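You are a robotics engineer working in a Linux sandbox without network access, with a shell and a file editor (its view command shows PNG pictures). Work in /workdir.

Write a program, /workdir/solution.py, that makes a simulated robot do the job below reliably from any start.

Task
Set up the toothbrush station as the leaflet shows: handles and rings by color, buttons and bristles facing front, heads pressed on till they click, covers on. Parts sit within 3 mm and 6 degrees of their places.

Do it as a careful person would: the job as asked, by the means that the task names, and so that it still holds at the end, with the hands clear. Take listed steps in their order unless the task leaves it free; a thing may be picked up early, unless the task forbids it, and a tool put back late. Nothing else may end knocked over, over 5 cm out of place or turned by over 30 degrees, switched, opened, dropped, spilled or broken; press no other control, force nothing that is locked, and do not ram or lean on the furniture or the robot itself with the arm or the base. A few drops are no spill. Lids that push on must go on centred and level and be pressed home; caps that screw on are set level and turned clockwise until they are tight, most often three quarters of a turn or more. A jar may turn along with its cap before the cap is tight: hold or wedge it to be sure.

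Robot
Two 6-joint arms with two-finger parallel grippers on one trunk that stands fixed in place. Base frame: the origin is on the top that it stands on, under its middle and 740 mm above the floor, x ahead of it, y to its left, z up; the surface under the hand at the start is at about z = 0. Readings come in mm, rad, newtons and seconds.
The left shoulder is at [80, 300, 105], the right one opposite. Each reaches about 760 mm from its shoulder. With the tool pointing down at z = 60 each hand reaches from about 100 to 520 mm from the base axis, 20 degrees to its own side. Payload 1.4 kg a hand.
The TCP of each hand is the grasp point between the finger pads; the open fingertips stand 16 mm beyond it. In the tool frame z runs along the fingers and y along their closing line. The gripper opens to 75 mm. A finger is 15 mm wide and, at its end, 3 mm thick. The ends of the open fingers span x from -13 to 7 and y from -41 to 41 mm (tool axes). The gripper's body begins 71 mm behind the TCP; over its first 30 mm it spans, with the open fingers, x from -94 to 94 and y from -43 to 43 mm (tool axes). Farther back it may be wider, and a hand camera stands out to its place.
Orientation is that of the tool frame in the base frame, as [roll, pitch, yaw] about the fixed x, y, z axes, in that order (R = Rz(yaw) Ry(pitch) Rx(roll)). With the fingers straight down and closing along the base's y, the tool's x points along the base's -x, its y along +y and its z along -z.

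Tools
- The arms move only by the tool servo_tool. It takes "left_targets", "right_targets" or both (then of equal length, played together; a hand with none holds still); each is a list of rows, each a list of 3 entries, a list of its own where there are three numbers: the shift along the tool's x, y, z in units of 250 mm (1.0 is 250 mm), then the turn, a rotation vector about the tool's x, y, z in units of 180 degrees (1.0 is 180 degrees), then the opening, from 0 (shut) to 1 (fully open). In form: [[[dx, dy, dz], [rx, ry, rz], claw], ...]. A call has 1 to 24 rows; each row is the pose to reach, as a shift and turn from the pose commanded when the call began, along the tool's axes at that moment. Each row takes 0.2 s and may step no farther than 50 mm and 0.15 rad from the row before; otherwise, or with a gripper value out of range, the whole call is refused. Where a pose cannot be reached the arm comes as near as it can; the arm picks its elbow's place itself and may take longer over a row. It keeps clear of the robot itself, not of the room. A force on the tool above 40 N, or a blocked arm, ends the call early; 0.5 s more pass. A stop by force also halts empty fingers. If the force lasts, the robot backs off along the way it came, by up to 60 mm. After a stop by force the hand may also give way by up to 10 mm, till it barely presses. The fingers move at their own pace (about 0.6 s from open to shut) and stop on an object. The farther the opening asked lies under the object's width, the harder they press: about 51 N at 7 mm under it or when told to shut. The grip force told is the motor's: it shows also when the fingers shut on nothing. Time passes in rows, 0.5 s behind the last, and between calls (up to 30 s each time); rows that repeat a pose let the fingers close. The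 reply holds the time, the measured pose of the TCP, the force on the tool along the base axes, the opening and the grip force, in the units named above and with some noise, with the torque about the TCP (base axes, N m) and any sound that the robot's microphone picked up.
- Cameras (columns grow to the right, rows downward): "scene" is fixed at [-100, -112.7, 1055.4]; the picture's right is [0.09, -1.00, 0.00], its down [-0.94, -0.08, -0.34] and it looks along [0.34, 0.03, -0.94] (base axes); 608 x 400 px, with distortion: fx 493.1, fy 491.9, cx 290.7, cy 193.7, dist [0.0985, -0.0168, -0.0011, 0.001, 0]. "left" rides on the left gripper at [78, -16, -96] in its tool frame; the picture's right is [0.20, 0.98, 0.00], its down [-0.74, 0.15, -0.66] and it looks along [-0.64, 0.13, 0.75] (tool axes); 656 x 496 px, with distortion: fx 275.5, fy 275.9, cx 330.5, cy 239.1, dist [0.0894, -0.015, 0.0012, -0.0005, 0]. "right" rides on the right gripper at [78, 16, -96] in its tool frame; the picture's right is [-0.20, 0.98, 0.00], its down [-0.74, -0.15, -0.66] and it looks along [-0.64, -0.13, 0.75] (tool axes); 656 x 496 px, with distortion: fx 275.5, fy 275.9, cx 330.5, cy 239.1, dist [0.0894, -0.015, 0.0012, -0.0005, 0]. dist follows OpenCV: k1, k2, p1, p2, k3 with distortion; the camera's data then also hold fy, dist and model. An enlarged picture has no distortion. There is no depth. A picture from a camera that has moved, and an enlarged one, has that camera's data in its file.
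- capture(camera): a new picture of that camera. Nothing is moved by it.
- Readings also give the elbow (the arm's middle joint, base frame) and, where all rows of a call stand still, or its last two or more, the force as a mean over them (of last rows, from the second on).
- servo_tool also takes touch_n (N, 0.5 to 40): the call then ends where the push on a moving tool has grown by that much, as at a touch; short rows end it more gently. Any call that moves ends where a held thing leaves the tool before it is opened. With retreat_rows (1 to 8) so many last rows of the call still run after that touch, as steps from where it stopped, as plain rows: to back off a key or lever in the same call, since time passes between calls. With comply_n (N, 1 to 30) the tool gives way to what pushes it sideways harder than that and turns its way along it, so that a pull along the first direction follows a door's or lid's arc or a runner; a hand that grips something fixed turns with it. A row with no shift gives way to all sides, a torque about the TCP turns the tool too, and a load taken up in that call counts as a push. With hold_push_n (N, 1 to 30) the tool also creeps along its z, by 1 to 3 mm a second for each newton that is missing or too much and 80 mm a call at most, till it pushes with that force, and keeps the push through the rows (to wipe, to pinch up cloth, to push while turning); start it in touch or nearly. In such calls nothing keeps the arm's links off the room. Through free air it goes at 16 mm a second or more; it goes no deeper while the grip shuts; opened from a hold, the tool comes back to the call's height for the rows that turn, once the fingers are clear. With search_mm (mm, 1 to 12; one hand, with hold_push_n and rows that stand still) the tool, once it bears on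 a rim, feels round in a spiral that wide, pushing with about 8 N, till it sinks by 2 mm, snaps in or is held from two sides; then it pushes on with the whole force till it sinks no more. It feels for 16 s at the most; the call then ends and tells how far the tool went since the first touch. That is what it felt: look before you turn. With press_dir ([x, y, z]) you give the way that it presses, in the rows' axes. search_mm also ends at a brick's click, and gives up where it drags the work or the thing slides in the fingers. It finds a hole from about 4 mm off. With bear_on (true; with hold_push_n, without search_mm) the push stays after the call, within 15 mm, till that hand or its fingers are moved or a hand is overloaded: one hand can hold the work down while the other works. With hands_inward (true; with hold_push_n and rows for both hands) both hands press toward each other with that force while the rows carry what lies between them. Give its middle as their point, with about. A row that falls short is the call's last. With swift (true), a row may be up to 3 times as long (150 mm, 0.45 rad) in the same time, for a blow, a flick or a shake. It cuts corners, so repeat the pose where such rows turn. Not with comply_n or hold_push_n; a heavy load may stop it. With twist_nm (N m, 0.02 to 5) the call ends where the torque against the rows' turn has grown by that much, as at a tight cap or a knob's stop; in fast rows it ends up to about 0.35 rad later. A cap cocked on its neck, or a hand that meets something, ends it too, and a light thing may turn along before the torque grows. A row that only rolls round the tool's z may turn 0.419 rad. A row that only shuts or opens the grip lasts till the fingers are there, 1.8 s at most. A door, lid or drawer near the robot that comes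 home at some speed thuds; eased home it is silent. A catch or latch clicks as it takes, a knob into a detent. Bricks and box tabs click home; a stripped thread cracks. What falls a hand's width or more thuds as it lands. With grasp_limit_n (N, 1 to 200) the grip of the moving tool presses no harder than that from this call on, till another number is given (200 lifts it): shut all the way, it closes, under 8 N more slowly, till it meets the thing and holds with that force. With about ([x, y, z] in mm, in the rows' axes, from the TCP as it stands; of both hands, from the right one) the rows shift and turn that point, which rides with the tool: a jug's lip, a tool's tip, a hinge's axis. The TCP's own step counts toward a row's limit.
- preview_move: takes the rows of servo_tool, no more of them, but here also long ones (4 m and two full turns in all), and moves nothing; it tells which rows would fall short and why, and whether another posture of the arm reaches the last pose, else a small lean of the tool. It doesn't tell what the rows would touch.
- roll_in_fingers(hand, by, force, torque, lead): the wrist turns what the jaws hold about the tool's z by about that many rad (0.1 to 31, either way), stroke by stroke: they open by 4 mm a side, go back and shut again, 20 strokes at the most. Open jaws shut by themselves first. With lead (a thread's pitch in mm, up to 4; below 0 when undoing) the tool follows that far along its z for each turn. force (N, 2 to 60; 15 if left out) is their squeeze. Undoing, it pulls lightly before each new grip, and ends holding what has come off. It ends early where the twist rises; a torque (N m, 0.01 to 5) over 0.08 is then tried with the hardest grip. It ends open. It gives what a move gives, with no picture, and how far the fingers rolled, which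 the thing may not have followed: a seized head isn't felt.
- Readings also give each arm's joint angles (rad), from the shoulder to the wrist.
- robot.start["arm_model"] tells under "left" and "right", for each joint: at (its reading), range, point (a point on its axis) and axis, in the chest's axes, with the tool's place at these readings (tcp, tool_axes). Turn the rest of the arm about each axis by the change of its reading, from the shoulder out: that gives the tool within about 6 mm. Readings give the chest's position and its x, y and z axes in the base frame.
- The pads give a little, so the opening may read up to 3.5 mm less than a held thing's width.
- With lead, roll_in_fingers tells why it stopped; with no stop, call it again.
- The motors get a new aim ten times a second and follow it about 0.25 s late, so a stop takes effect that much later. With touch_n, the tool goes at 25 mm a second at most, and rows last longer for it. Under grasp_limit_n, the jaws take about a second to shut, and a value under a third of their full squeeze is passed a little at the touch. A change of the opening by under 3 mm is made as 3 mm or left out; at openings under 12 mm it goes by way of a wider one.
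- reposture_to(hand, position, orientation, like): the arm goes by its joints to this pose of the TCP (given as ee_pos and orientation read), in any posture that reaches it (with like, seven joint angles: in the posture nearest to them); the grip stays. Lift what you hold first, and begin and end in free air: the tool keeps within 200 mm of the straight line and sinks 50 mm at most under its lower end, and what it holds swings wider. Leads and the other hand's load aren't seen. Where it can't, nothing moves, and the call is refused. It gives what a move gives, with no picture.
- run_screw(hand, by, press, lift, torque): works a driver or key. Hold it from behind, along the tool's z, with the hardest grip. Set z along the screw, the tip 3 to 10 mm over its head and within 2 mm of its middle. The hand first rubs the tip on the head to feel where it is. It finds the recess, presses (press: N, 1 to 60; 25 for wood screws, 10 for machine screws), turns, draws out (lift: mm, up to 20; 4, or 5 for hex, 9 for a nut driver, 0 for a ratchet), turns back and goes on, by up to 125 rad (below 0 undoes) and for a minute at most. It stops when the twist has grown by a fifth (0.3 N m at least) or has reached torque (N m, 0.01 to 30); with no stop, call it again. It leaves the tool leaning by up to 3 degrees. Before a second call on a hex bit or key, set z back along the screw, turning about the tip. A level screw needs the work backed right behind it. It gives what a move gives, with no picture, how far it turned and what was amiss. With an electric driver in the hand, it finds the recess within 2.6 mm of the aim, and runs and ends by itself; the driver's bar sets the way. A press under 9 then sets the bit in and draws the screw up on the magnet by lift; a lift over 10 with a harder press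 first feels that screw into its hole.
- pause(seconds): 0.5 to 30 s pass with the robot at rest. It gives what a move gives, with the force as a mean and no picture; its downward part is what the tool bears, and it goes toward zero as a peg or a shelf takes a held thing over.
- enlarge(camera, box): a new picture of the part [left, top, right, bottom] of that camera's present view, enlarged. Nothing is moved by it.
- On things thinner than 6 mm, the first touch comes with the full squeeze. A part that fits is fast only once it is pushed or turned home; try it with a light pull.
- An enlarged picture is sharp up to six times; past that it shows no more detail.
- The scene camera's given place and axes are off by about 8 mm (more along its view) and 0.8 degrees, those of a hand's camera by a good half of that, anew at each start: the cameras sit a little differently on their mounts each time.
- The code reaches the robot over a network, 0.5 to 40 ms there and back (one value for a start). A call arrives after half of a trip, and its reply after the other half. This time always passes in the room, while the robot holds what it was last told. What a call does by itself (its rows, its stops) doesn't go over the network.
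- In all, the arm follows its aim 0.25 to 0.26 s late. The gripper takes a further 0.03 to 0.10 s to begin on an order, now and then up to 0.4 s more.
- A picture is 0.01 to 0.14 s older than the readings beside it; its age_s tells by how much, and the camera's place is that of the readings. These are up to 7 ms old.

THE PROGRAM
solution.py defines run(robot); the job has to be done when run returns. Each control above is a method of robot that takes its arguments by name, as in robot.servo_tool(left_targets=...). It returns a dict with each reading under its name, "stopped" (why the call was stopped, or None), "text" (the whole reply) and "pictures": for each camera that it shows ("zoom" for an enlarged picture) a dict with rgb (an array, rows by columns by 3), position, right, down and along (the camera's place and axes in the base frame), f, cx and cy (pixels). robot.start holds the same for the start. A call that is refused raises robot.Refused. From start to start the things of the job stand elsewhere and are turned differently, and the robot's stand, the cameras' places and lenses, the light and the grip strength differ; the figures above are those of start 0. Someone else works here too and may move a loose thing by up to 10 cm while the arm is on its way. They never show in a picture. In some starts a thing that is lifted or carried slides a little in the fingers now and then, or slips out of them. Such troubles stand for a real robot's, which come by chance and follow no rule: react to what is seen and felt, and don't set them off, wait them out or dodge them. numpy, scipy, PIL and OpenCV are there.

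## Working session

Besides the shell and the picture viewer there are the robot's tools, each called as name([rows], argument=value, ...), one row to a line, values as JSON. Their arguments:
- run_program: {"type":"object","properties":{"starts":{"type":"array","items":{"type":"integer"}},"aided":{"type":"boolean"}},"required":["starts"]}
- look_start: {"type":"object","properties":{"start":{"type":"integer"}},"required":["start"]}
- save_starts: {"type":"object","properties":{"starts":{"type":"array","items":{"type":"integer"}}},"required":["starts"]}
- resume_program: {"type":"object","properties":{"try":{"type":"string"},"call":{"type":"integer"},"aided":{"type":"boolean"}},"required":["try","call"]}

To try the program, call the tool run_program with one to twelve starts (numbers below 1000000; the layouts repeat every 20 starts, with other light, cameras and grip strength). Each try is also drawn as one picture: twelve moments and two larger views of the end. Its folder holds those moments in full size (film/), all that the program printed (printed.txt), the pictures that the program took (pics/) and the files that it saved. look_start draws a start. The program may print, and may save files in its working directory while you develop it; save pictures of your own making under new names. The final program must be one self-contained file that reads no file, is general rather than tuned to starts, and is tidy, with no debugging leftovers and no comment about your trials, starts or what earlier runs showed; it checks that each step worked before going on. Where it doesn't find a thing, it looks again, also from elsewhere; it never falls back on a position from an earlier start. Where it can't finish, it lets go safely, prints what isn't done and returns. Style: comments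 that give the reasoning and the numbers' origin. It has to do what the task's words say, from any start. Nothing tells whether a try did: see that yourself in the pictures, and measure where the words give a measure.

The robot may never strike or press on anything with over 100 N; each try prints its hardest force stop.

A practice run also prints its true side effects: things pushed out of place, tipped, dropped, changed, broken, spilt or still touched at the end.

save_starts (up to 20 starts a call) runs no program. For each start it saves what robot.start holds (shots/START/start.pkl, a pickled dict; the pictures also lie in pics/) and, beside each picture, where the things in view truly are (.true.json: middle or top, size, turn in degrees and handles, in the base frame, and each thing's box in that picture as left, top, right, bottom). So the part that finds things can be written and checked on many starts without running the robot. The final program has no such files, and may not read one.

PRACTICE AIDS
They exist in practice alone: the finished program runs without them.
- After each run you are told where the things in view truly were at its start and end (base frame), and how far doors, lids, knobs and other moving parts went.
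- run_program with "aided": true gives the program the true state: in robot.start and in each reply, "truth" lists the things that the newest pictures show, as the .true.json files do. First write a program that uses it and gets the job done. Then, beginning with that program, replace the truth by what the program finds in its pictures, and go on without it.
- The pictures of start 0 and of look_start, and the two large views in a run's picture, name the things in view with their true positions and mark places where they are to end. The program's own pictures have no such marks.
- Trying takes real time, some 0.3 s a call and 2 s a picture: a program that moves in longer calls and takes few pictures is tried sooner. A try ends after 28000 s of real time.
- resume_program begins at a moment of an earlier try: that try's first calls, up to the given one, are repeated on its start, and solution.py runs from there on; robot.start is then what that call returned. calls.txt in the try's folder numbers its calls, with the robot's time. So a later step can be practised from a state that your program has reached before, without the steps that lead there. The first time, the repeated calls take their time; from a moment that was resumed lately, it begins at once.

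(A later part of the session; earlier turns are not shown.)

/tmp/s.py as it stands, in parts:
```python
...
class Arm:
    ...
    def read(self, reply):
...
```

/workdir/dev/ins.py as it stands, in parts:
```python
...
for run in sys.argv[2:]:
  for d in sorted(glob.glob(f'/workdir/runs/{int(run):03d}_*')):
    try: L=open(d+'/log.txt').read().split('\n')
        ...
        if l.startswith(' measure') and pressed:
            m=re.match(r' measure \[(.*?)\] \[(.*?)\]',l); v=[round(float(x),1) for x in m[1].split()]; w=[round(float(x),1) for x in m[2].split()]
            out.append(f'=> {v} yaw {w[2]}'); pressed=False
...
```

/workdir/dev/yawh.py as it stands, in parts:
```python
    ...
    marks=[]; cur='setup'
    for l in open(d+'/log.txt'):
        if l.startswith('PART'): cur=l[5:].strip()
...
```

```bash
cd /workdir; cat > dev/hy.py <<'E'
# hy.py RUN.. : per head: grip width, snap force, yaw after release
import sys,glob,re
rows=[]
for run in sys.argv[1:]:
  for d in sorted(glob.glob(f'/workdir/runs/{int(run):03d}_*')):
    try: L=open(d+'/log.txt').read().split('\n')
    except: continue
    on=False
    for l in L:
        if l.startswith('PART'):
            on=l.startswith('PART head'); st=0; last=None; th=0; ex=[]
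            if on: r=[d.split('/')[-1],l.split()[4][:2]]
        if not on: continue
        l=re.sub(r'\s+',' ',l).replace('[ ','[')
        if l.startswith(' examine') and st==0: ex.append(l)
        if l.startswith(' gripped') and st==0: g=l.split(']')[0][9:]+']'; dy=re.findall(r'\[(.*?)\]',ex[-1])[2].split()[2]
        if l.startswith(' thread'): th+=1
        if l.startswith(' measure'):
            m=re.match(r' measure \[(.*?)\] \[(.*?)\]',l); last=float(m[2].split()[2])
        if l.startswith(' press'):
            if st==0: r+=[g,'dyaw',dy,'threads',th]; st=1
            if 'True' in l: r+=['%sN'%l.split()[1],l.split()[-2]]
        if l.startswith(' askew') and st==1: r.append('askew '+l.split()[1]); st=2
        if (l.startswith('DONE') or l.startswith(' TROUBLE')) and st==2: rows.append((last,r)); st=3
for y,r in sorted(rows,key=lambda t:t[0]): print('%+.1f'%y,*r)
E
python3 dev/hy.py 33 37 38
```

```text
-6.2 037_start91 bl 10.9 [-0.6 0.44 0.92] dyaw 3.02 threads 1 19N 10.9 askew 1.0
-5.2 037_start74 bl 10.8 [-0.47 -0.06 0.68] dyaw 2.6 threads 5 19N 10.8 askew -1.0
-3.2 037_start59 bl 10.8 [-0.24 -0.01 0.72] dyaw 1.51 threads 1 24N 10.8 askew -1.3
-3.1 038_start91 bl 10.1 [-1.18 0.94 -1.32] dyaw 2.7 threads 1 19N 10.1 askew 2.1
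-2.9 037_start74 or 10.8 [-0.32 0.63 0.35] dyaw 3.09 threads 1 19N 10.8 askew 0.3
-2.8 033_start23 bl 10.7 [-0.34 -0.16 0.75] dyaw 0.9 threads 2 19N 10.7 askew 0.5
-2.1 037_start74 gr 10.1 [0.07 -0.11 0.65] dyaw 2.4 threads 1 24N 10.1 askew -1.1
-2.0 033_start11 pi 10.8 [-0.75 -0.93 0.22] dyaw 1.99 threads 2 24N 10.8 askew 0.7
-1.8 037_start58 bl 10.7 [-0.24 -0.08 -0.7 ] dyaw 0.8 threads 1 19N 10.7 askew -0.6
-1.8 033_start11 gr 11.2 [0.59 0.12 1.1 ] dyaw 2.64 threads 1 19N 11.2 askew 0.5
-1.7 033_start27 bl 11.0 [-0.27 -0.18 0.87] dyaw 2.87 threads 1 24N 10.6 askew -0.3
-1.7 033_start32 pi 10.8 [0.07 0.83 -0.18] dyaw 2.1 threads 1 19N 10.8 askew 0.1
-1.6 033_start24 gr 10.8 [-0.3 -0.28 0.25] dyaw 1.5 threads 1 19N 10.6 askew 1.6
-1.6 033_start32 gr 10.4 [-1.02 0.47 -0.75] dyaw 1.9 threads 1 14N 10.4 askew 0.1
-1.5 037_start70 bl 10.8 [0.31 -0.08 0.16] dyaw 1.79 threads 1 19N 10.8 askew 0.1
-1.5 033_start29 gr 10.4 [-0.06 0.52 0.47] dyaw 2.42 threads 2 24N 10.4 askew 1.2
-1.4 037_start93 or 11.0 [-0.53 0.36 0.58] dyaw 1.32 threads 1 24N 11.0 askew 0.8
-1.4 033_start2 gr 10.8 [-0.41 0.01 0.63] dyaw 1.47 threads 1 19N 10.8 askew 0.6
-1.3 037_start55 gr 10.5 [-0.42 -0.24 -0.73] dyaw 0.66 threads 1 24N 10.5 askew -0.6
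-1.3 037_start91 gr 10.9 [-0.53 0.07 -0.59] dyaw 2.91 threads 1 24N 10.9 askew 0.5
-1.2 037_start55 bl 10.5 [-0.82 -0.85 0.02] dyaw 1.75 threads 1 24N 10.5 askew -0.0
-1.2 037_start46 or 10.9 [0.07 0.43 -0.32] dyaw 1.22 threads 1 19N 10.9 askew -1.1
-1.1 033_start27 pi 10.6 [-0.58 -0.13 0.18] dyaw 2.51 threads 1 19N 10.6 askew 0.0
-1.1 033_start2 bl 9.6 [-0.78 0.27 -1.34] dyaw -0.14 threads 1 19N 9.6 askew 0.4
-1.1 037_start58 gr 10.7 [-0.53 0.04 -0.67] dyaw 1.59 threads 1 19N 10.7 askew 0.7
-1.0 037_start70 gr 10.8 [-0.85 0.41 0.22] dyaw 1.24 threads 1 24N 10.5 askew 0.9
-1.0 033_start27 or 10.6 [-1. 0.73 0.77] dyaw 2.58 threads 1 24N 10.6 askew -0.2
-1.0 033_start32 bl 10.4 [-0.4 -0.32 -0.31] dyaw 2.48 threads 1 19N 10.4 askew -0.3
-1.0 037_start55 or 10.5 [-0.22 -0.32 -0.42] dyaw 1.07 threads 1 19N 10.5 askew -0.0
-1.0 037_start76 or 10.7 [0.16 -0.07 0.29] dyaw 1.02 threads 1 19N 10.7 askew 0.8
-0.9 037_start88 or 10.9 [0.65 -0.54 0.08] dyaw 0.92 threads 1 19N 10.9 askew 0.2
-0.9 033_start29 bl 10.4 [-0.5 0.14 -0.44] dyaw 2.28 threads 2 19N 10.4 askew -0.1
-0.9 037_start91 pi 10.9 [-0.57 0.51 1.41] dyaw 2.31 threads 1 19N 10.5 askew 0.0
-0.9 033_start29 or 10.4 [-0.11 0.5 -0.47] dyaw 2.01 threads 1 19N 10.4 askew 0.4
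-0.9 037_start93 gr 10.8 [0. -0.38 0.03] dyaw 1.46 threads 1 24N 10.8 askew -0.6
-0.8 037_start88 pi 10.7 [-0.13 -0.1 0.6 ] dyaw 1.03 threads 1 19N 10.7 askew 0.2
-0.8 033_start27 gr 11.0 [-1.1 -0.34 0.88] dyaw 2.6 threads 1 24N 11.0 askew -1.2
-0.8 037_start70 or 10.8 [-0.59 0.24 -0.38] dyaw 1.64 threads 1 24N 10.5 askew 0.6
-0.8 033_start2 pi 10.9 [-0.06 -0.92 1.08] dyaw 1.26 threads 1 19N 10.8 askew -1.2
-0.8 033_start24 bl 10.6 [-0.64 -0.09 0.89] dyaw 1.9 threads 1 14N 10.8 askew -1.6
-0.8 033_start24 or 9.9 [-1.06 0.34 -0.77] dyaw 1.79 threads 1 19N 9.9 askew -0.7
-0.7 033_start37 gr 10.5 [-0.57 0.56 -0.58] dyaw 1.38 threads 1 24N 10.5 askew 0.6
-0.7 033_start23 gr 10.7 [0.54 -0.34 0.05] dyaw 0.91 threads 1 24N 10.7 askew 1.0
-0.6 033_start23 pi 10.7 [-0.85 0.97 0.38] dyaw 0.96 threads 1 19N 10.7 askew 0.3
-0.6 037_start59 gr 10.4 [-0.22 0.3 -0.37] dyaw 1.34 threads 1 19N 10.4 askew 0.7
-0.6 037_start93 bl 11.2 [0.22 0.4 1.25] dyaw 1.65 threads 1 19N 11.2 askew -0.2
-0.5 033_start2 or 10.4 [0.08 -0.22 -0.86] dyaw 1.5 threads 1 19N 10.4 askew 0.1
-0.5 037_start91 or 10.9 [0.29 -0.09 0.23] dyaw 3.16 threads 1 24N 10.9 askew -1.2
-0.4 037_start59 or 10.4 [-0.62 0.1 -0.25] dyaw 1.19 threads 1 19N 10.4 askew 0.6
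-0.4 037_start76 pi 10.7 [-0.37 0.23 0.04] dyaw 1.25 threads 1 19N 10.7 askew 0.5
-0.4 033_start37 or 10.8 [0.39 -0.11 0.41] dyaw 1.34 threads 1 19N 10.8 askew -0.1
-0.4 037_start55 pi 10.5 [-0.39 -0.69 -0.43] dyaw 0.44 threads 1 19N 10.5 askew 0.7
-0.3 037_start76 gr 10.7 [-0.48 0.26 0.46] dyaw 1.35 threads 1 24N 10.7 askew 0.8
-0.3 033_start37 bl 11.1 [0.16 -0.2 1.09] dyaw 1.24 threads 1 24N 11.1 askew -0.0
-0.2 037_start88 gr 10.7 [-0.81 0.39 0.17] dyaw 0.79 threads 1 19N 10.6 askew 0.3
-0.2 033_start29 pi 10.4 [-0.25 0.29 -0.03] dyaw 2.52 threads 1 19N 10.4 askew 0.4
-0.2 033_start23 or 10.7 [0.46 0.37 -0.53] dyaw 1.17 threads 1 19N 10.7 askew 0.6
-0.2 037_start46 gr 10.5 [-0.87 -0.11 -0.63] dyaw 1.44 threads 1 19N 10.5 askew 0.7
-0.2 037_start93 pi 11.2 [-0.24 0.14 0.63] dyaw 1.35 threads 1 24N 11.2 askew 0.6
-0.1 033_start37 pi 10.8 [-0.2 0.12 0.24] dyaw 1.25 threads 1 19N 10.8 askew -0.4
-0.1 037_start70 pi 10.5 [-0.37 0.5 -0.46] dyaw 1.35 threads 2 24N 10.5 askew -0.2
-0.1 033_start24 pi 10.6 [0.16 0.03 -1.05] dyaw 1.69 threads 1 19N 10.6 askew -0.6
-0.1 033_start32 or 10.4 [-0.03 0.08 -0.71] dyaw 2.22 threads 1 24N 10.4 askew 0.4
+0.1 037_start58 or 10.9 [-0.12 0.22 0.23] dyaw 1.29 threads 1 24N 10.7 askew -0.5
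+0.1 037_start58 pi 10.5 [-0.38 -0.12 -0.89] dyaw 1.27 threads 1 19N 10.5 askew 0.2
+0.1 037_start59 pi 10.8 [-0.9 -0.02 -0.09] dyaw 1.18 threads 1 19N 10.8 askew 1.2
+0.1 037_start76 bl 10.7 [-0.82 -0.32 -0.24] dyaw 1.31 threads 2 19N 10.7 askew -1.3
+0.3 037_start46 bl 10.9 [0.28 0.16 -0.09] dyaw 1.18 threads 1 24N 10.9 askew 0.3
+0.3 037_start88 bl 10.4 [-0.77 -0.79 -0.71] dyaw 0.72 threads 1 19N 10.2 askew 0.5
+0.5 033_start11 or 10.6 [-0.47 0.07 -0.38] dyaw 2.35 threads 1 19N 10.6 askew -0.5
+0.5 037_start74 pi 10.8 [-0.25 -0.47 0.35] dyaw 2.57 threads 1 24N 10.4 askew 0.6
+1.2 037_start46 pi 10.9 [0.13 0.38 -0.24] dyaw 1.08 threads 2 24N 10.9 askew 0.4
+1.4 033_start11 bl 9.7 [-0.31 0.47 -0.54] dyaw -1.17 threads 3 24N 9.7 askew 0.2
```

```bash
cd /workdir; grep -n -B12 -A14 "STOP call 510" runs/037_start55/log.txt | sed -E 's/ +/ /g; s/\[ /[/g' | cut -c1-230; sed -n 1,60p src/a_about.py; grep -n -A6 "^class Trouble\|^class Lost" src/*.py
```

```text
270- round 4 of 4 [0.33 1.48 2.03] [0.05 0.26 -0.05] [] 0 484
271- examine head of the blue brush [311.86 -55.78 172.41] 178.8 0.6 moved [0.23 -0.19 -0.2 ] [0.33 -0.36 -0.29] 0.92 False 485
272- measure [0.73 -0.37 38.87] [-0.07 0.03 -0.37] moved [0.1 -0. -0.2] [0. -3.1 -0.6] [0.3 0.1 -0.9] [-0. 0. 0.] [[0.91, 0.9], [0.87, 0.95]] 486
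273- measure [0.46 -1.48 17.96] [-0.43 -0.2 -0.23] moved [0.1 -0. -0.2] [-0.3 0.6 -1.5] [0.1 -0. -0.8] [0. -0. 0.1] [[1.0, 0.9], [0.82, 0.93]] 492
274- measure [-0.71 0.53 22.07] [0.29 0.11 0.13] moved [0.1 -0. -0.1] [-0.1 -0.2 -0.2] [0. 0.2 -0.4] [0. -0. 0.] [[1.0, 0.92], [0.82, 0.92]] 497
275- measure [-0.06 0.01 20.6 ] [0.32 0.01 0.12] moved [0.1 -0. -0.1] [-0. -0. -0.1] [-0. 0.1 -0.3] [0. -0. 0.] [[0.98, 0.93], [0.81, 0.92]] 502
276- thread 18.2 0 0 [0.1 14.7] [-1. 0.8 -0.8]
277- press 8 [0.43 -1.95 9.2 ] [2.6 -2.4 9.6] 10.5 False
278- press 8 [-0.01 -1.38 3.93] [3.8 -2.9 10.9] 10.5 False
279- press 8 [-0.35 -1. 3.55] [2.9 -3. 11.1] 10.5 False
280- press 14 [-0.52 -2.03 1.43] [1.2 0. 15.9] 10.5 False
281- press 19 [1.11 -4.94 -2.89] [2. -1.5 20.4] 10.5 False
282: STOP call 510 left stopped in row 4 (left hand): the force on the tool passed its limit at 40 N (the readings are from after the stop); the commanded pose is now the measured one [312.04 -56.01 173.41] [1. -0.6 4.6]
283- press 24 [0.1 -1.37 -1.17] [1. -0.6 4.6] 10.5 True
284- measure [-0.21 0.07 -0.25] [-0.96 -0.79 -0.17] moved [-0.1 -0. 0.3] [-0.9 -0. 0.4] [-0.3 0.2 -0.3] [0. -0. -0.] [[0.95, 0.91], [0.93, 0.97]] 512
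285- askew -0.0
286- measure [-0.23 0.14 -0.21] [-0.23 -0.72 -1.25] moved [0.4 -0.7 0. ] [0.2 0.5 0.9] [0.5 0.7 -0.4] [-0. -0. -0.] [[0.92, 0.86], [0.86, 0.97]] 517
287-DONE head of the blue brush None
288- TRUTH [('station', 210, -20, 18, 179, 0), ('handle', 305, -59, 82, 180, 0), ('ring', 305, -58, 129, 159, 0)]
289-CHECKPOINT p8 call 518 clock None {'servo_tool': (290, 1155), 'capture': (47, 91), 'enlarge': (181, 292)} cpu 78
290-PART head of the pink brush
291- plan 3.53 (np.float64(90.0), np.float64(34.00000000000001)) (np.float64(-90.59830394926078), np.float64(34.02571518283185))
292- round 3 of 3 [-1.75 0.24 2.61] [-0.34 -0.07 0.02] [] 1.1 521
293- examine head of the pink brush [347.76 222.69 4.14] -89.7 1.2 moved [-0.7 0.27 0.07] [-0.12 1.12 -0.4 ] 0.86 True 522
294- examine head of the pink brush [347.77 222.22 4.3 ] -89.3 2.0 moved [0.01 -0.47 0.16] [-0.1 0.8 0.44] 0.86 False 527
295- gripped 10.5 [-0.39 -0.69 -0.43] (np.float64(0.5449062433747881), np.float64(33.82210688972501)) 29.4
296- examine head of the pink brush [344.03 224.12 48.09] -89.3 2.4 moved [-0.32 -0.04 0.43] [-0.64 0.12 -0.08] 0.93 False 532
"""Sets up the toothbrush station in the leaflet's order: station, handles, rings, heads, covers,
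drip insert, tumbler, toothpaste, floss.

The arms are soft and know their own pose only to about a centimetre, while the fits leave a
millimetre. So every part is found, and measured against its place, by laying a model of its
outline on the hand cameras' pictures just before it is touched.

The right arm slides the station till it faces the brush tray, and brings the sundries over. The left
arm fits every part, while the right one lends its camera for a second view. The things' sizes were
measured in enlarged pictures; the hands' come from the robot's data and from their own cameras.
"""
src/a_geom.py:148:class Trouble(Exception):
src/a_geom.py-149-    """A step can't go on as planned."""
src/a_geom.py-150-
src/a_geom.py-151-
src/a_geom.py:152:class Lost(Trouble):
src/a_geom.py-153-    """A part has to be looked for."""
```

```bash
cd /workdir; cat src/e_space.py; grep -n "Trouble\|suppress" src/*.py | cut -c1-170
```

```text
# ----------------------------------------------------------------------------------------------
# Keeping clear
# ----------------------------------------------------------------------------------------------
def skin(pieces, spacing=13.0):
    """Points spread over the surfaces of convex pieces."""
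    points = []
    for piece in pieces:
        if piece.planes is not None:
            for a, b, c in piece.corners[ConvexHull(piece.corners).simplices]:
                n = int(max(np.linalg.norm(edge) for edge in (b - a, c - a, c - b)) / spacing) + 1
                points += [a + (i * (b - a) + j * (c - a)) / n for i in range(n + 1) for j in range(n + 1 - i)]
    # One point to a cell, the outermost.
    points = np.array(points)
    points = points[np.argsort(-np.linalg.norm(points - points.mean(0), axis=1))]
    return points[np.unique(np.floor(points / spacing), axis=0, return_index=True)[1]]


FINGER_SKIN = {side: np.vstack([skin(FINGERS[side][:1], 6), skin(FINGERS[side][1:])]) for side in (-1, 1)}
PALM_SKIN = {side: np.vstack([skin(PALM, 18), skin([CAMERAS[side]])]) for side in CAMERAS}


def off_axis(points, height):
    """How far points are from the z axis between 0 and a height."""
    return np.linalg.norm(points - np.clip(points, 0, [0, 0, height]), axis=-1)


def beam(a, b, radius):
    """A piece that wraps a link from a to b."""
    ball = radius * np.vstack([np.eye(3), -np.eye(3), 0.58 * (2 * slab((1, 1), (-0.5, 0.5))[::4])]) * 1.1
    return Piece(np.vstack([a + ball, b + ball]))


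Choice = collections.namedtuple("Choice", "mark poses note")


class Space:
    """Measures how far an arm, with what it holds, stays from a set of things."""
    ENOUGH = 25.0  # mm: more than this isn't told apart

    def __init__(self, arm, things, held, leeway):
        """held is a thing whose pose is given in the tool's frame, or None. Grips keep leeway mm clear."""
        self.arm, self.leeway = arm, leeway
        self.solids = [(inverse(thing.pose), piece) for thing in things for piece in thing.pieces
                       if piece.planes is not None]
        self.middles = np.array([carry(inverse(back), piece.middle) for back, piece in self.solids])
        self.radii = np.array([piece.radius for _, piece in self.solids])
        self.load = np.zeros((0, 3)) if held is None else carry(held.pose, skin(held.pieces, 9))

    def gaps_to(self, points, radius=0.0):
        """The least gap between balls round the points and each of the solids."""
        gaps = np.full(len(self.solids), self.ENOUGH)
        near = np.linalg.norm(points[:, None] - self.middles, axis=2) < self.radii + self.ENOUGH + radius
        for i in np.flatnonzero(near.any(0)):
            back, piece = self.solids[i]
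            depth = carry(back, points[near[:, i]]) @ piece.planes[:, :3].T + piece.planes[:, 3]
            gaps[i] = min(self.ENOUGH, depth.max(1).min() - radius)
        return gaps

    def gap_to(self, points):
        return self.gaps_to(points).min()

    def gaps(self, q, opening):
        """The gaps (mm) at these motor angles: to each solid, to the robot itself and to the table."""
        tool, joints, _ = self.arm.links(q)
        # A hand that is wide open to look mustn't straddle a brush: a third finger fills the gap.
        local = np.vstack([FINGER_SKIN[side] + [0, side * opening / 2, 0] for side in (-1, 1)]
                          + [FINGER_SKIN[1]] * int(opening > 72) + [PALM_SKIN[self.arm.side]])
        points = carry(tool, np.vstack([local, self.load]))
        links = np.vstack([np.linspace(joints[1], joints[2], 7)[2:-1], np.linspace(joints[2], joints[3], 6), joints[4:]])
        camera = carry(tool, CAMERAS[self.arm.side].middle)
        return np.r_[np.minimum(self.gaps_to(points), self.gaps_to(links, 42)), self.own_gap(q) + 4, camera[2] - 36,
                     points[:, 2].min() + 12]

    def clearance(self, q, opening):
        return self.gaps(q, opening).min()

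    def own_gap(self, q):
        """How far the hand stays from where the robot stops it to spare its own shoulder, upper arm and foot plate.

        The limits are fitted to what preview_move tells, and widened by up to the 8 mm that commands lead."""
        chain = self.arm.chain
        tool, joints, axes = chain.links(q)
        camera, palm = carry(tool, [CAMERAS[self.arm.side].middle, [-36, 0, -39]]) - chain.base
        upper = unit(joints[2] - joints[1])
        by_upper = np.array([upper, axes[1], np.cross(axes[1], upper)]) @ (camera + chain.base - joints[1])
        return min(off_axis(camera, 95) - 83, off_axis(palm, 110) - 140,
                   np.linalg.norm(by_upper - np.clip(by_upper, [0, -40, 0], [264, 40, 0])) - 48,
                   np.linalg.norm(camera - np.clip(camera, [-25, -100, 0], [45, 100, 35])) - 41)

    def sight_line(self, T, point):
        return np.linspace(point, carry(T, self.arm.mount[:3, 3]), 14)[1:]

    def shouldered(self, T, point):
        """From 0 to 1: how nearly the arm's shoulder, 56 mm in radius, hides a point from the camera at a pose."""
        return np.clip((80 - off_axis(self.sight_line(T, point) - self.arm.chain.base, 120).min()) / 24, 0, 1)

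    def blindness(self, T, point):
        """From 0 to 1.5: how much the things or the shoulder hide a point from the camera at a pose."""
        return np.clip(1 - self.gap_to(self.sight_line(T, point)) / 10, 1.5 * self.shouldered(T, point) ** 2, 1.5)

    def comfortable(self, T):
        """Motor angles for T, and a mark from 0 (at a limit) to 1; negative if it is out of reach."""
        q, margin = self.arm.joints_for(T)
        # Commands lead by 0.03 rad, and with the elbow 0.5 rad from straight only 16 mm of reach are left.
        return q, min(1.0, (margin - 0.05) / 0.15, (q[2] - 0.5) / 0.4)

    def best(self, options, opening, least):
        """Of (cost, poses) or (cost, poses, note) options, the one whose poses are the easiest to reach
        and the clearest, or None if none keeps least mm clear."""
        winner, top = None, -np.inf
        for cost, poses, *note in sorted(options, key=lambda option: option[0]):
            if 2 - cost <= top:
                break
            comfort, clear = 1.0, 18.0
            for T in poses:
                q, mark = self.comfortable(T)
                comfort = min(comfort, mark)
                clear = min(clear, self.clearance(q, opening)) if mark > 0 else 0
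                if clear < least or comfort + clear / 18 - cost <= top:
                    break
            else:
                top = comfort + clear / 18 - cost
                winner = Choice(top, poses, note[0] if note else None)
        return winner

    def ways_out(self, q):
        """Motor angles with the hand higher than at q, leaning or drawn in where it has to be."""
        T = self.arm.links(q)[0]
        azimuth, tilt = attitude_of(T)
        inward = unit((self.arm.chain.base - T[:3, 3]) * [1, 1, 0])
        ways = []
        for lift in (45, 100, 160, 220):
            for pull, lean in ((0, 0), (0, 12), (40, 0), (40, 12), (80, 12), (80, 25), (130, 25), (-40, 25), (-60, 40)):
                point = T[:3, 3] + lift * UP + pull * inward
                q, mark = self.comfortable(hand_pose(point, azimuth, min(tilt + lean, 50)))
                if mark > 0 and point[2] < 340 and self.own_gap(q) > 0:
                    ways.append(q)
                    break
        return ways

    def hubs(self):
        """Motor angles with the hand high over the table, all round the arm's front."""
        poses = [hand_pose(self.arm.chain.base + reach * heading(azimuth) + height * UP, azimuth, tilt)
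                 for azimuth in range(-60, 91, 25)
                 for reach, height, tilt in ((240, 210, 12), (300, 300, 45), (420, 260, 36))]
        return [q for q, mark in map(self.comfortable, poses) if mark > 0]

    def scattered(self, q, count):
        """Motor angles at random round q, to get out of a corner that no simple lift leaves."""
        trials = q + np.random.default_rng(0).normal(size=(8 * count, 6)) * [0.3, 0.2, 0.25, 0.25, 0.3, 0.3]
        low, high = self.arm.chain.limits.T
        return trials[((trials > low + 0.05) & (trials < high - 0.05)).all(1) & (trials[:, 2] > 0.5)]

    def route(self, goal, opening):
        """Waypoints from where the arm stands to the motor angles goal, on straight lines in joint space, or None.

        It is the shortest way that keeps 15 mm clear, or else 9 or 4. From a thing that is nearer than
        that at one of its ends, it draws away by 25 mm for each rad."""
        ends, known = [self.arm.q, goal], {}

        def clear(q, wanted):
            for each in ends + [q]:
                if each.tobytes() not in known:
                    known[each.tobytes()] = self.gaps(each, opening)
            least = np.minimum(*(known[end.tobytes()] - 2 + 25 * np.abs(q - end).max() for end in ends))
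            return (known[q.tobytes()] >= np.minimum(wanted, least)).all()

        def open_way(a, b, wanted):
            line = np.linspace(a, b, int(np.abs(b - a).max() / 0.035) + 2)
            return all(clear(q, wanted) for q in [*line[4::8], *line[2::4], *line])

        stops = self.ways_out(self.arm.q) + self.ways_out(goal) + self.hubs()
        for wanted, extra in ((15, 0), (9, 0), (9, 20), (4, 30)):
            nodes = ends + [q for q in stops if clear(q, wanted)]
            for end in ends:
                nodes += itertools.islice((q for q in self.scattered(end, extra) if clear(q, wanted)), extra)
            nodes = np.array(nodes)
            lengths = np.abs(nodes[:, None] - nodes) @ [1, 1, 1, 1, 0.3, 0.3] + 0.05
            for _ in range(600):
                before, way = dijkstra(lengths, indices=1, return_predecessors=True)[1], [0]
                if before[0] < 0:
                    break
                while way[-1] != 1:
                    way.append(before[way[-1]])
                legs = [sorted(leg) for leg in zip(way, way[1:])]
                # The legs at the ends are the likeliest to be blocked.
                blocked = next((leg for leg in sorted(legs) if not open_way(*nodes[leg], wanted)), None)
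                if blocked is None:
                    return list(nodes[way])
                lengths[blocked, blocked[::-1]] = np.inf
        return None
src/a_geom.py:148:class Trouble(Exception):
src/a_geom.py:152:class Lost(Trouble):
src/d_arm.py:95:            with contextlib.suppress(self.robot.Refused):
src/d_arm.py:172:                    raise Trouble("the %s arm can't reach %s" % (self.side, goal[:3, 3].round()))
src/f_calibrate.py:53:        raise Trouble("the %s camera doesn't show its fingers" % arm.side)
src/g_bench.py:99:            raise Trouble("the %s arm can't reach %s" % (arm.side, goal[:3, 3].round()))
src/g_bench.py:110:            raise Trouble("the %s arm finds no clear way" % arm.side)
src/g_bench.py:113:            raise Trouble("the %s arm was stopped on its way: %s" % (arm.side, stopped))
src/g_bench.py:204:        raise Trouble("the station can't be found")
src/h_station.py:18:        raise Trouble("the handles can't be found")
src/h_station.py:40:            with contextlib.suppress(Lost):  # it may show once others are out of the way
src/h_station.py:89:        raise Trouble("the station's bar can't be gripped")
src/h_station.py:132:    raise Trouble("the station can't be turned toward the tray")
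src/h_station.py:146:        raise Trouble("the station can't be found")
src/i_moves.py:59:        raise Trouble("the %s can't be reached from this side" % part.name)
src/i_moves.py:181:        raise Trouble("the place of the %s is out of reach" % part.name)
src/i_moves.py:261:        with contextlib.suppress(Trouble):
src/i_moves.py:381:    raise Trouble("the place of the %s can't be made out" % part.name)
src/i_moves.py:466:    raise Trouble("the %s doesn't go onto its place" % part.name)
src/i_moves.py:473:        raise Trouble("the place of the %s is out of reach" % part.name)
src/i_moves.py:509:        raise Trouble("the %s doesn't sit right" % part.name)
src/j_job.py:18:    raise Trouble("there is no free place for the %s" % part.name)
src/j_job.py:37:        except Trouble as trouble:
src/j_job.py:49:        raise Trouble("; ".join(filter(None, reasons)))
src/j_job.py:74:        except (Trouble, arm.robot.Refused) as trouble:
src/j_job.py:88:    except (Trouble, robot.Refused) as trouble:
```

```bash
cd /workdir; grep -H "slipped" runs/0[2-3]*/log.txt | cut -c1-120; for s in 58 59 93; do grep -B7 -A8 "slipped" runs/037_start$s/log.txt | sed -E 's/ +/ /g; s/\[ /[/g; s/np.float64//g' | cut -c1-190; echo; done
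```

```text
runs/029_start6/log.txt:  TROUBLE the drip insert slipped out of the fingers 709
runs/029_start8/log.txt:  TROUBLE the green ring slipped out of the fingers 1122
runs/033_start2/log.txt:  TROUBLE the tumbler slipped out of the fingers 1018
runs/033_start32/log.txt:  TROUBLE the drip insert slipped out of the fingers 855
runs/037_start58/log.txt:  TROUBLE the drip insert slipped out of the fingers 855
runs/037_start59/log.txt:  TROUBLE the drip insert slipped out of the fingers 926
runs/037_start93/log.txt:  TROUBLE the drip insert slipped out of the fingers 1016
CHECKPOINT p15 call 842 clock None {'servo_tool': (476, 2078), 'capture': (72, 127), 'enlarge': (294, 441)} cpu 124
PART drip insert
 restage right drip insert 5.8 ((90.0), (22.0)) [435. -21.54 0. ] -120.00000000000001
 round 4 of 4 [-2.02 -1.97 0.69] [0.37 -0.45 0.03] [] 1.1 847
 examine drip insert [235.7 -433.85 4.19] -91.3 0.4 moved [-0.16 0.02 0.25] [-0.02 0.05 -0.04] 0.96 False 848
 examine drip insert [236.52 -433.74 4.4 ] -91.4 0.5 moved [0.83 0.11 0.21] [-0.04 0. -0.09] 0.95 False 851
 gripped 20.5 [0.37 -0.38 -0.39] ((-0.8344231170683787), (21.839903433966313)) 39.6
 TROUBLE the drip insert slipped out of the fingers 855
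 round 3 of 3 [-2.3 -2.1 1.35] [0.41 -0.1 -0.2 ] [] 0.7 859
 scan drip insert [237.36 -432.69] 0.98 (array([235.11, -432.05, 5.36]), -91) 860
 round 4 of 4 [-0.36 0.23 0.35] [0.14 -0.12 0.04] [] 0.4 861
 restage right drip insert 6.1 ((90.0), (22.0)) [435. -21.54 0. ] -120.00000000000001
 round 3 of 4 [-3.59 -2.19 0.41] [0.28 -0.27 -0.01] [] 0.9 864
 examine drip insert [229.54 -432.41 15.33] -89.0 0.7 moved [-5.27 -0.41 10.17] [-0.49 -0.57 2.04] 0.31 True 865
 TROUBLE the drip insert isn't where it was 865
 round 3 of 3 [-1.88 -2.37 0.9 ] [0.36 -0.14 -0.12] [] 0.6 869

PART drip insert
 restage right drip insert 6.2 ((90.0), (34.00000000000001)) [501. 44.24 0. ] -90.00000000000001
 round 4 of 4 [1.02 -3.64 2.42] [-0.26 -0.01 -0.39] [] 1.1 913
 examine drip insert [221.07 -441.01 2.51] -84.9 0.5 moved [-0. 0.43 -0.09] [-0.46 -0.24 -0.57] 0.91 False 914
 examine drip insert [220.71 -440.4 2.72] -85.1 0.9 moved [-0.37 0.61 0.2 ] [-0.38 0.37 -0.2 ] 0.91 False 918
 gripped 18.4 [0.4 1.12 -0.69] ((5.205098390883468), (33.81620968513894)) 37.9
 examine drip insert [218.93 -438.73 42.03] -84.9 0.8 moved [-0.44 0.14 0.75] [0.11 0.29 0.25] 0.93 False 924
 TROUBLE the drip insert slipped out of the fingers 926
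 round 0 of 0 [0. 0. 0.] [0. 0. 0.] [] 0 930
 scan drip insert [497.48 42.58] 0.97 (array([500.69, 40.01, 0.35]), -91) 931
 round 1 of 1 [-0.28 0.26 0.6 ] [-0.28 0.03 0.02] [] 0.0 932
 plan 3.48 ((90.0), (34.00000000000001)) ((-91.25317970604384), (34.0))
 round 1 of 1 [-0.24 0.01 0.42] [-0.29 -0.03 -0.03] [] 0.0 935
 examine drip insert [500.43 40.09 0.36] -90.7 0.3 moved [-0.29 0.1 0.03] [0.05 -0.04 -0.04] 0.94 False 936
 examine drip insert [500.71 39.43 0.74] -90.7 0.3 moved [0.27 -0.65 0.38] [-0.05 0.09 0.01] 0.93 False 942
 gripped 20.2 [-1.71 1.2 -2.08] ((-0.9332499439850437), (34.60891804871224)) 39.6

 round 0 of 0 [0. 0. 0.] [0. 0. 0.] [] 0 996
 examine drip insert [453.02 35.92 41.26] -60.1 0.8 moved [0.18 0.04 -0.04] [0. 0.06 -0.01] 0.97 False 997
 plan 3.38 ((90.0), (34.00000000000001)) ((-87.98393344187821), (34.00000000000001))
 round 1 of 1 [-1.28 -5.42 2.74] [-0.46 -0.47 -0.1 ] [] 0.5 1007
 examine drip insert [457.59 41.9 0.11] -59.3 0.4 moved [-0.14 0. 0.16] [0.08 -0.03 0.05] 0.95 False 1008
 examine drip insert [455.66 39.5 -0.44] -59.7 0.6 moved [-1.93 -2.4 -0.55] [0.16 0.23 -0.35] 0.96 False 1012
 gripped 20.5 [-0.12 -0.71 -0.83] ((30.489509889023555), (34.09315446286613)) 39.6
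 TROUBLE the drip insert slipped out of the fingers 1016
 round 0 of 0 [0. 0. 0.] [0. 0. 0.] [] 0 1020
 round 0 of 0 [0. 0. 0.] [0. 0. 0.] [] 0 1022
 round 0 of 0 [0. 0. 0.] [0. 0. 0.] [] 0 1024
 scan drip insert [457.7 51.53] 0.3 (array([456.52, 49.27, 1.13]), -67) 1025
 round 0 of 0 [0. 0. 0.] [0. 0. 0.] [] 0 1027
 round 2 of 2 [1.21 -6.18 2.16] [0. -0.15 0.14] [] 0 1029
 scan drip insert [454.07 40.8 ] 0.94 (array([458.1 , 38.71, -1.26]), -59) 1030
 round 2 of 2 [0.52 -0.06 0.58] [-0.18 -0.19 0.16] [] 1.2 1031
```

```bash
cd /workdir; python3 - <<'E'
import glob,re
tot=0
for d in sorted(glob.glob('runs/0[23]*_start*')):
    r=int(d.split('/')[1][:3])
    if r<28: continue
    try: L=open(d+'/log.txt').read().split('\n')
    except: continue
    held=False; g=0; out=[]
    for l in L:
        l=re.sub(r'\s+',' ',l).replace('[ ','[')
        if l.startswith(' gripped'): held=True; g+=1; k=0
        if l.startswith('PART') or 'TROUBLE' in l or l.startswith(' plan') or l.startswith(' restage'): held=False
        if 'slipped' in l or 'slid through' in l: out.append('OUT '+l[13:30]+' #%d'%g)
        m=re.match(r' examine (.*?) \[(.*?)\] \S+ \S+ moved \[(.*?)\] \[(.*?)\] (\S+) \S+ (\d+)',l)
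        if m and held:
            k+=1; mv=[float(x) for x in m[3].split()]; rot=[float(x) for x in m[4].split()]
            if (mv[2]<-3.5 or max(map(abs,rot))>6) and float(m[5])>0.6: out.append('%s dz%.0f rot%.0f k%d #%d'%(m[1].replace('of the ','').replace(' brush',''),mv[2],max(map(abs,rot)),k,g))
    tot+=g
    if out: print(d[5:],g,out)
print(tot)
E
```

```text
028_start3 37 ['cover blue dz-4 rot6 k1 #13']
028_start6 7 ['green ring dz1 rot7 k1 #7']
028_start7 25 ['green ring dz-1 rot7 k1 #7', 'head blue dz-1 rot7 k1 #9']
028_start9 26 ['green ring dz1 rot7 k1 #7', 'head blue dz-4 rot5 k1 #9']
029_start6 24 ['OUT drip insert slipp #20']
029_start8 15 ['OUT green ring slippe #15']
032_start11 7 ['blue handle dz-16 rot1 k1 #1']
032_start5 26 ['blue handle dz-19 rot0 k1 #1']
032_start9 25 ['orange handle dz-30 rot0 k1 #4', 'tumbler dz-12 rot1 k2 #20']
033_start2 27 ['tumbler dz-34 rot1 k1 #21', 'OUT tumbler slipped o #21']
033_start23 25 ['blue handle dz-19 rot0 k1 #1', 'pink handle dz-9 rot1 k2 #2']
033_start32 25 ['OUT drip insert slipp #18']
037_start58 26 ['OUT drip insert slipp #18']
037_start59 26 ['OUT drip insert slipp #19']
037_start93 28 ['OUT drip insert slipp #21']
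1286
```

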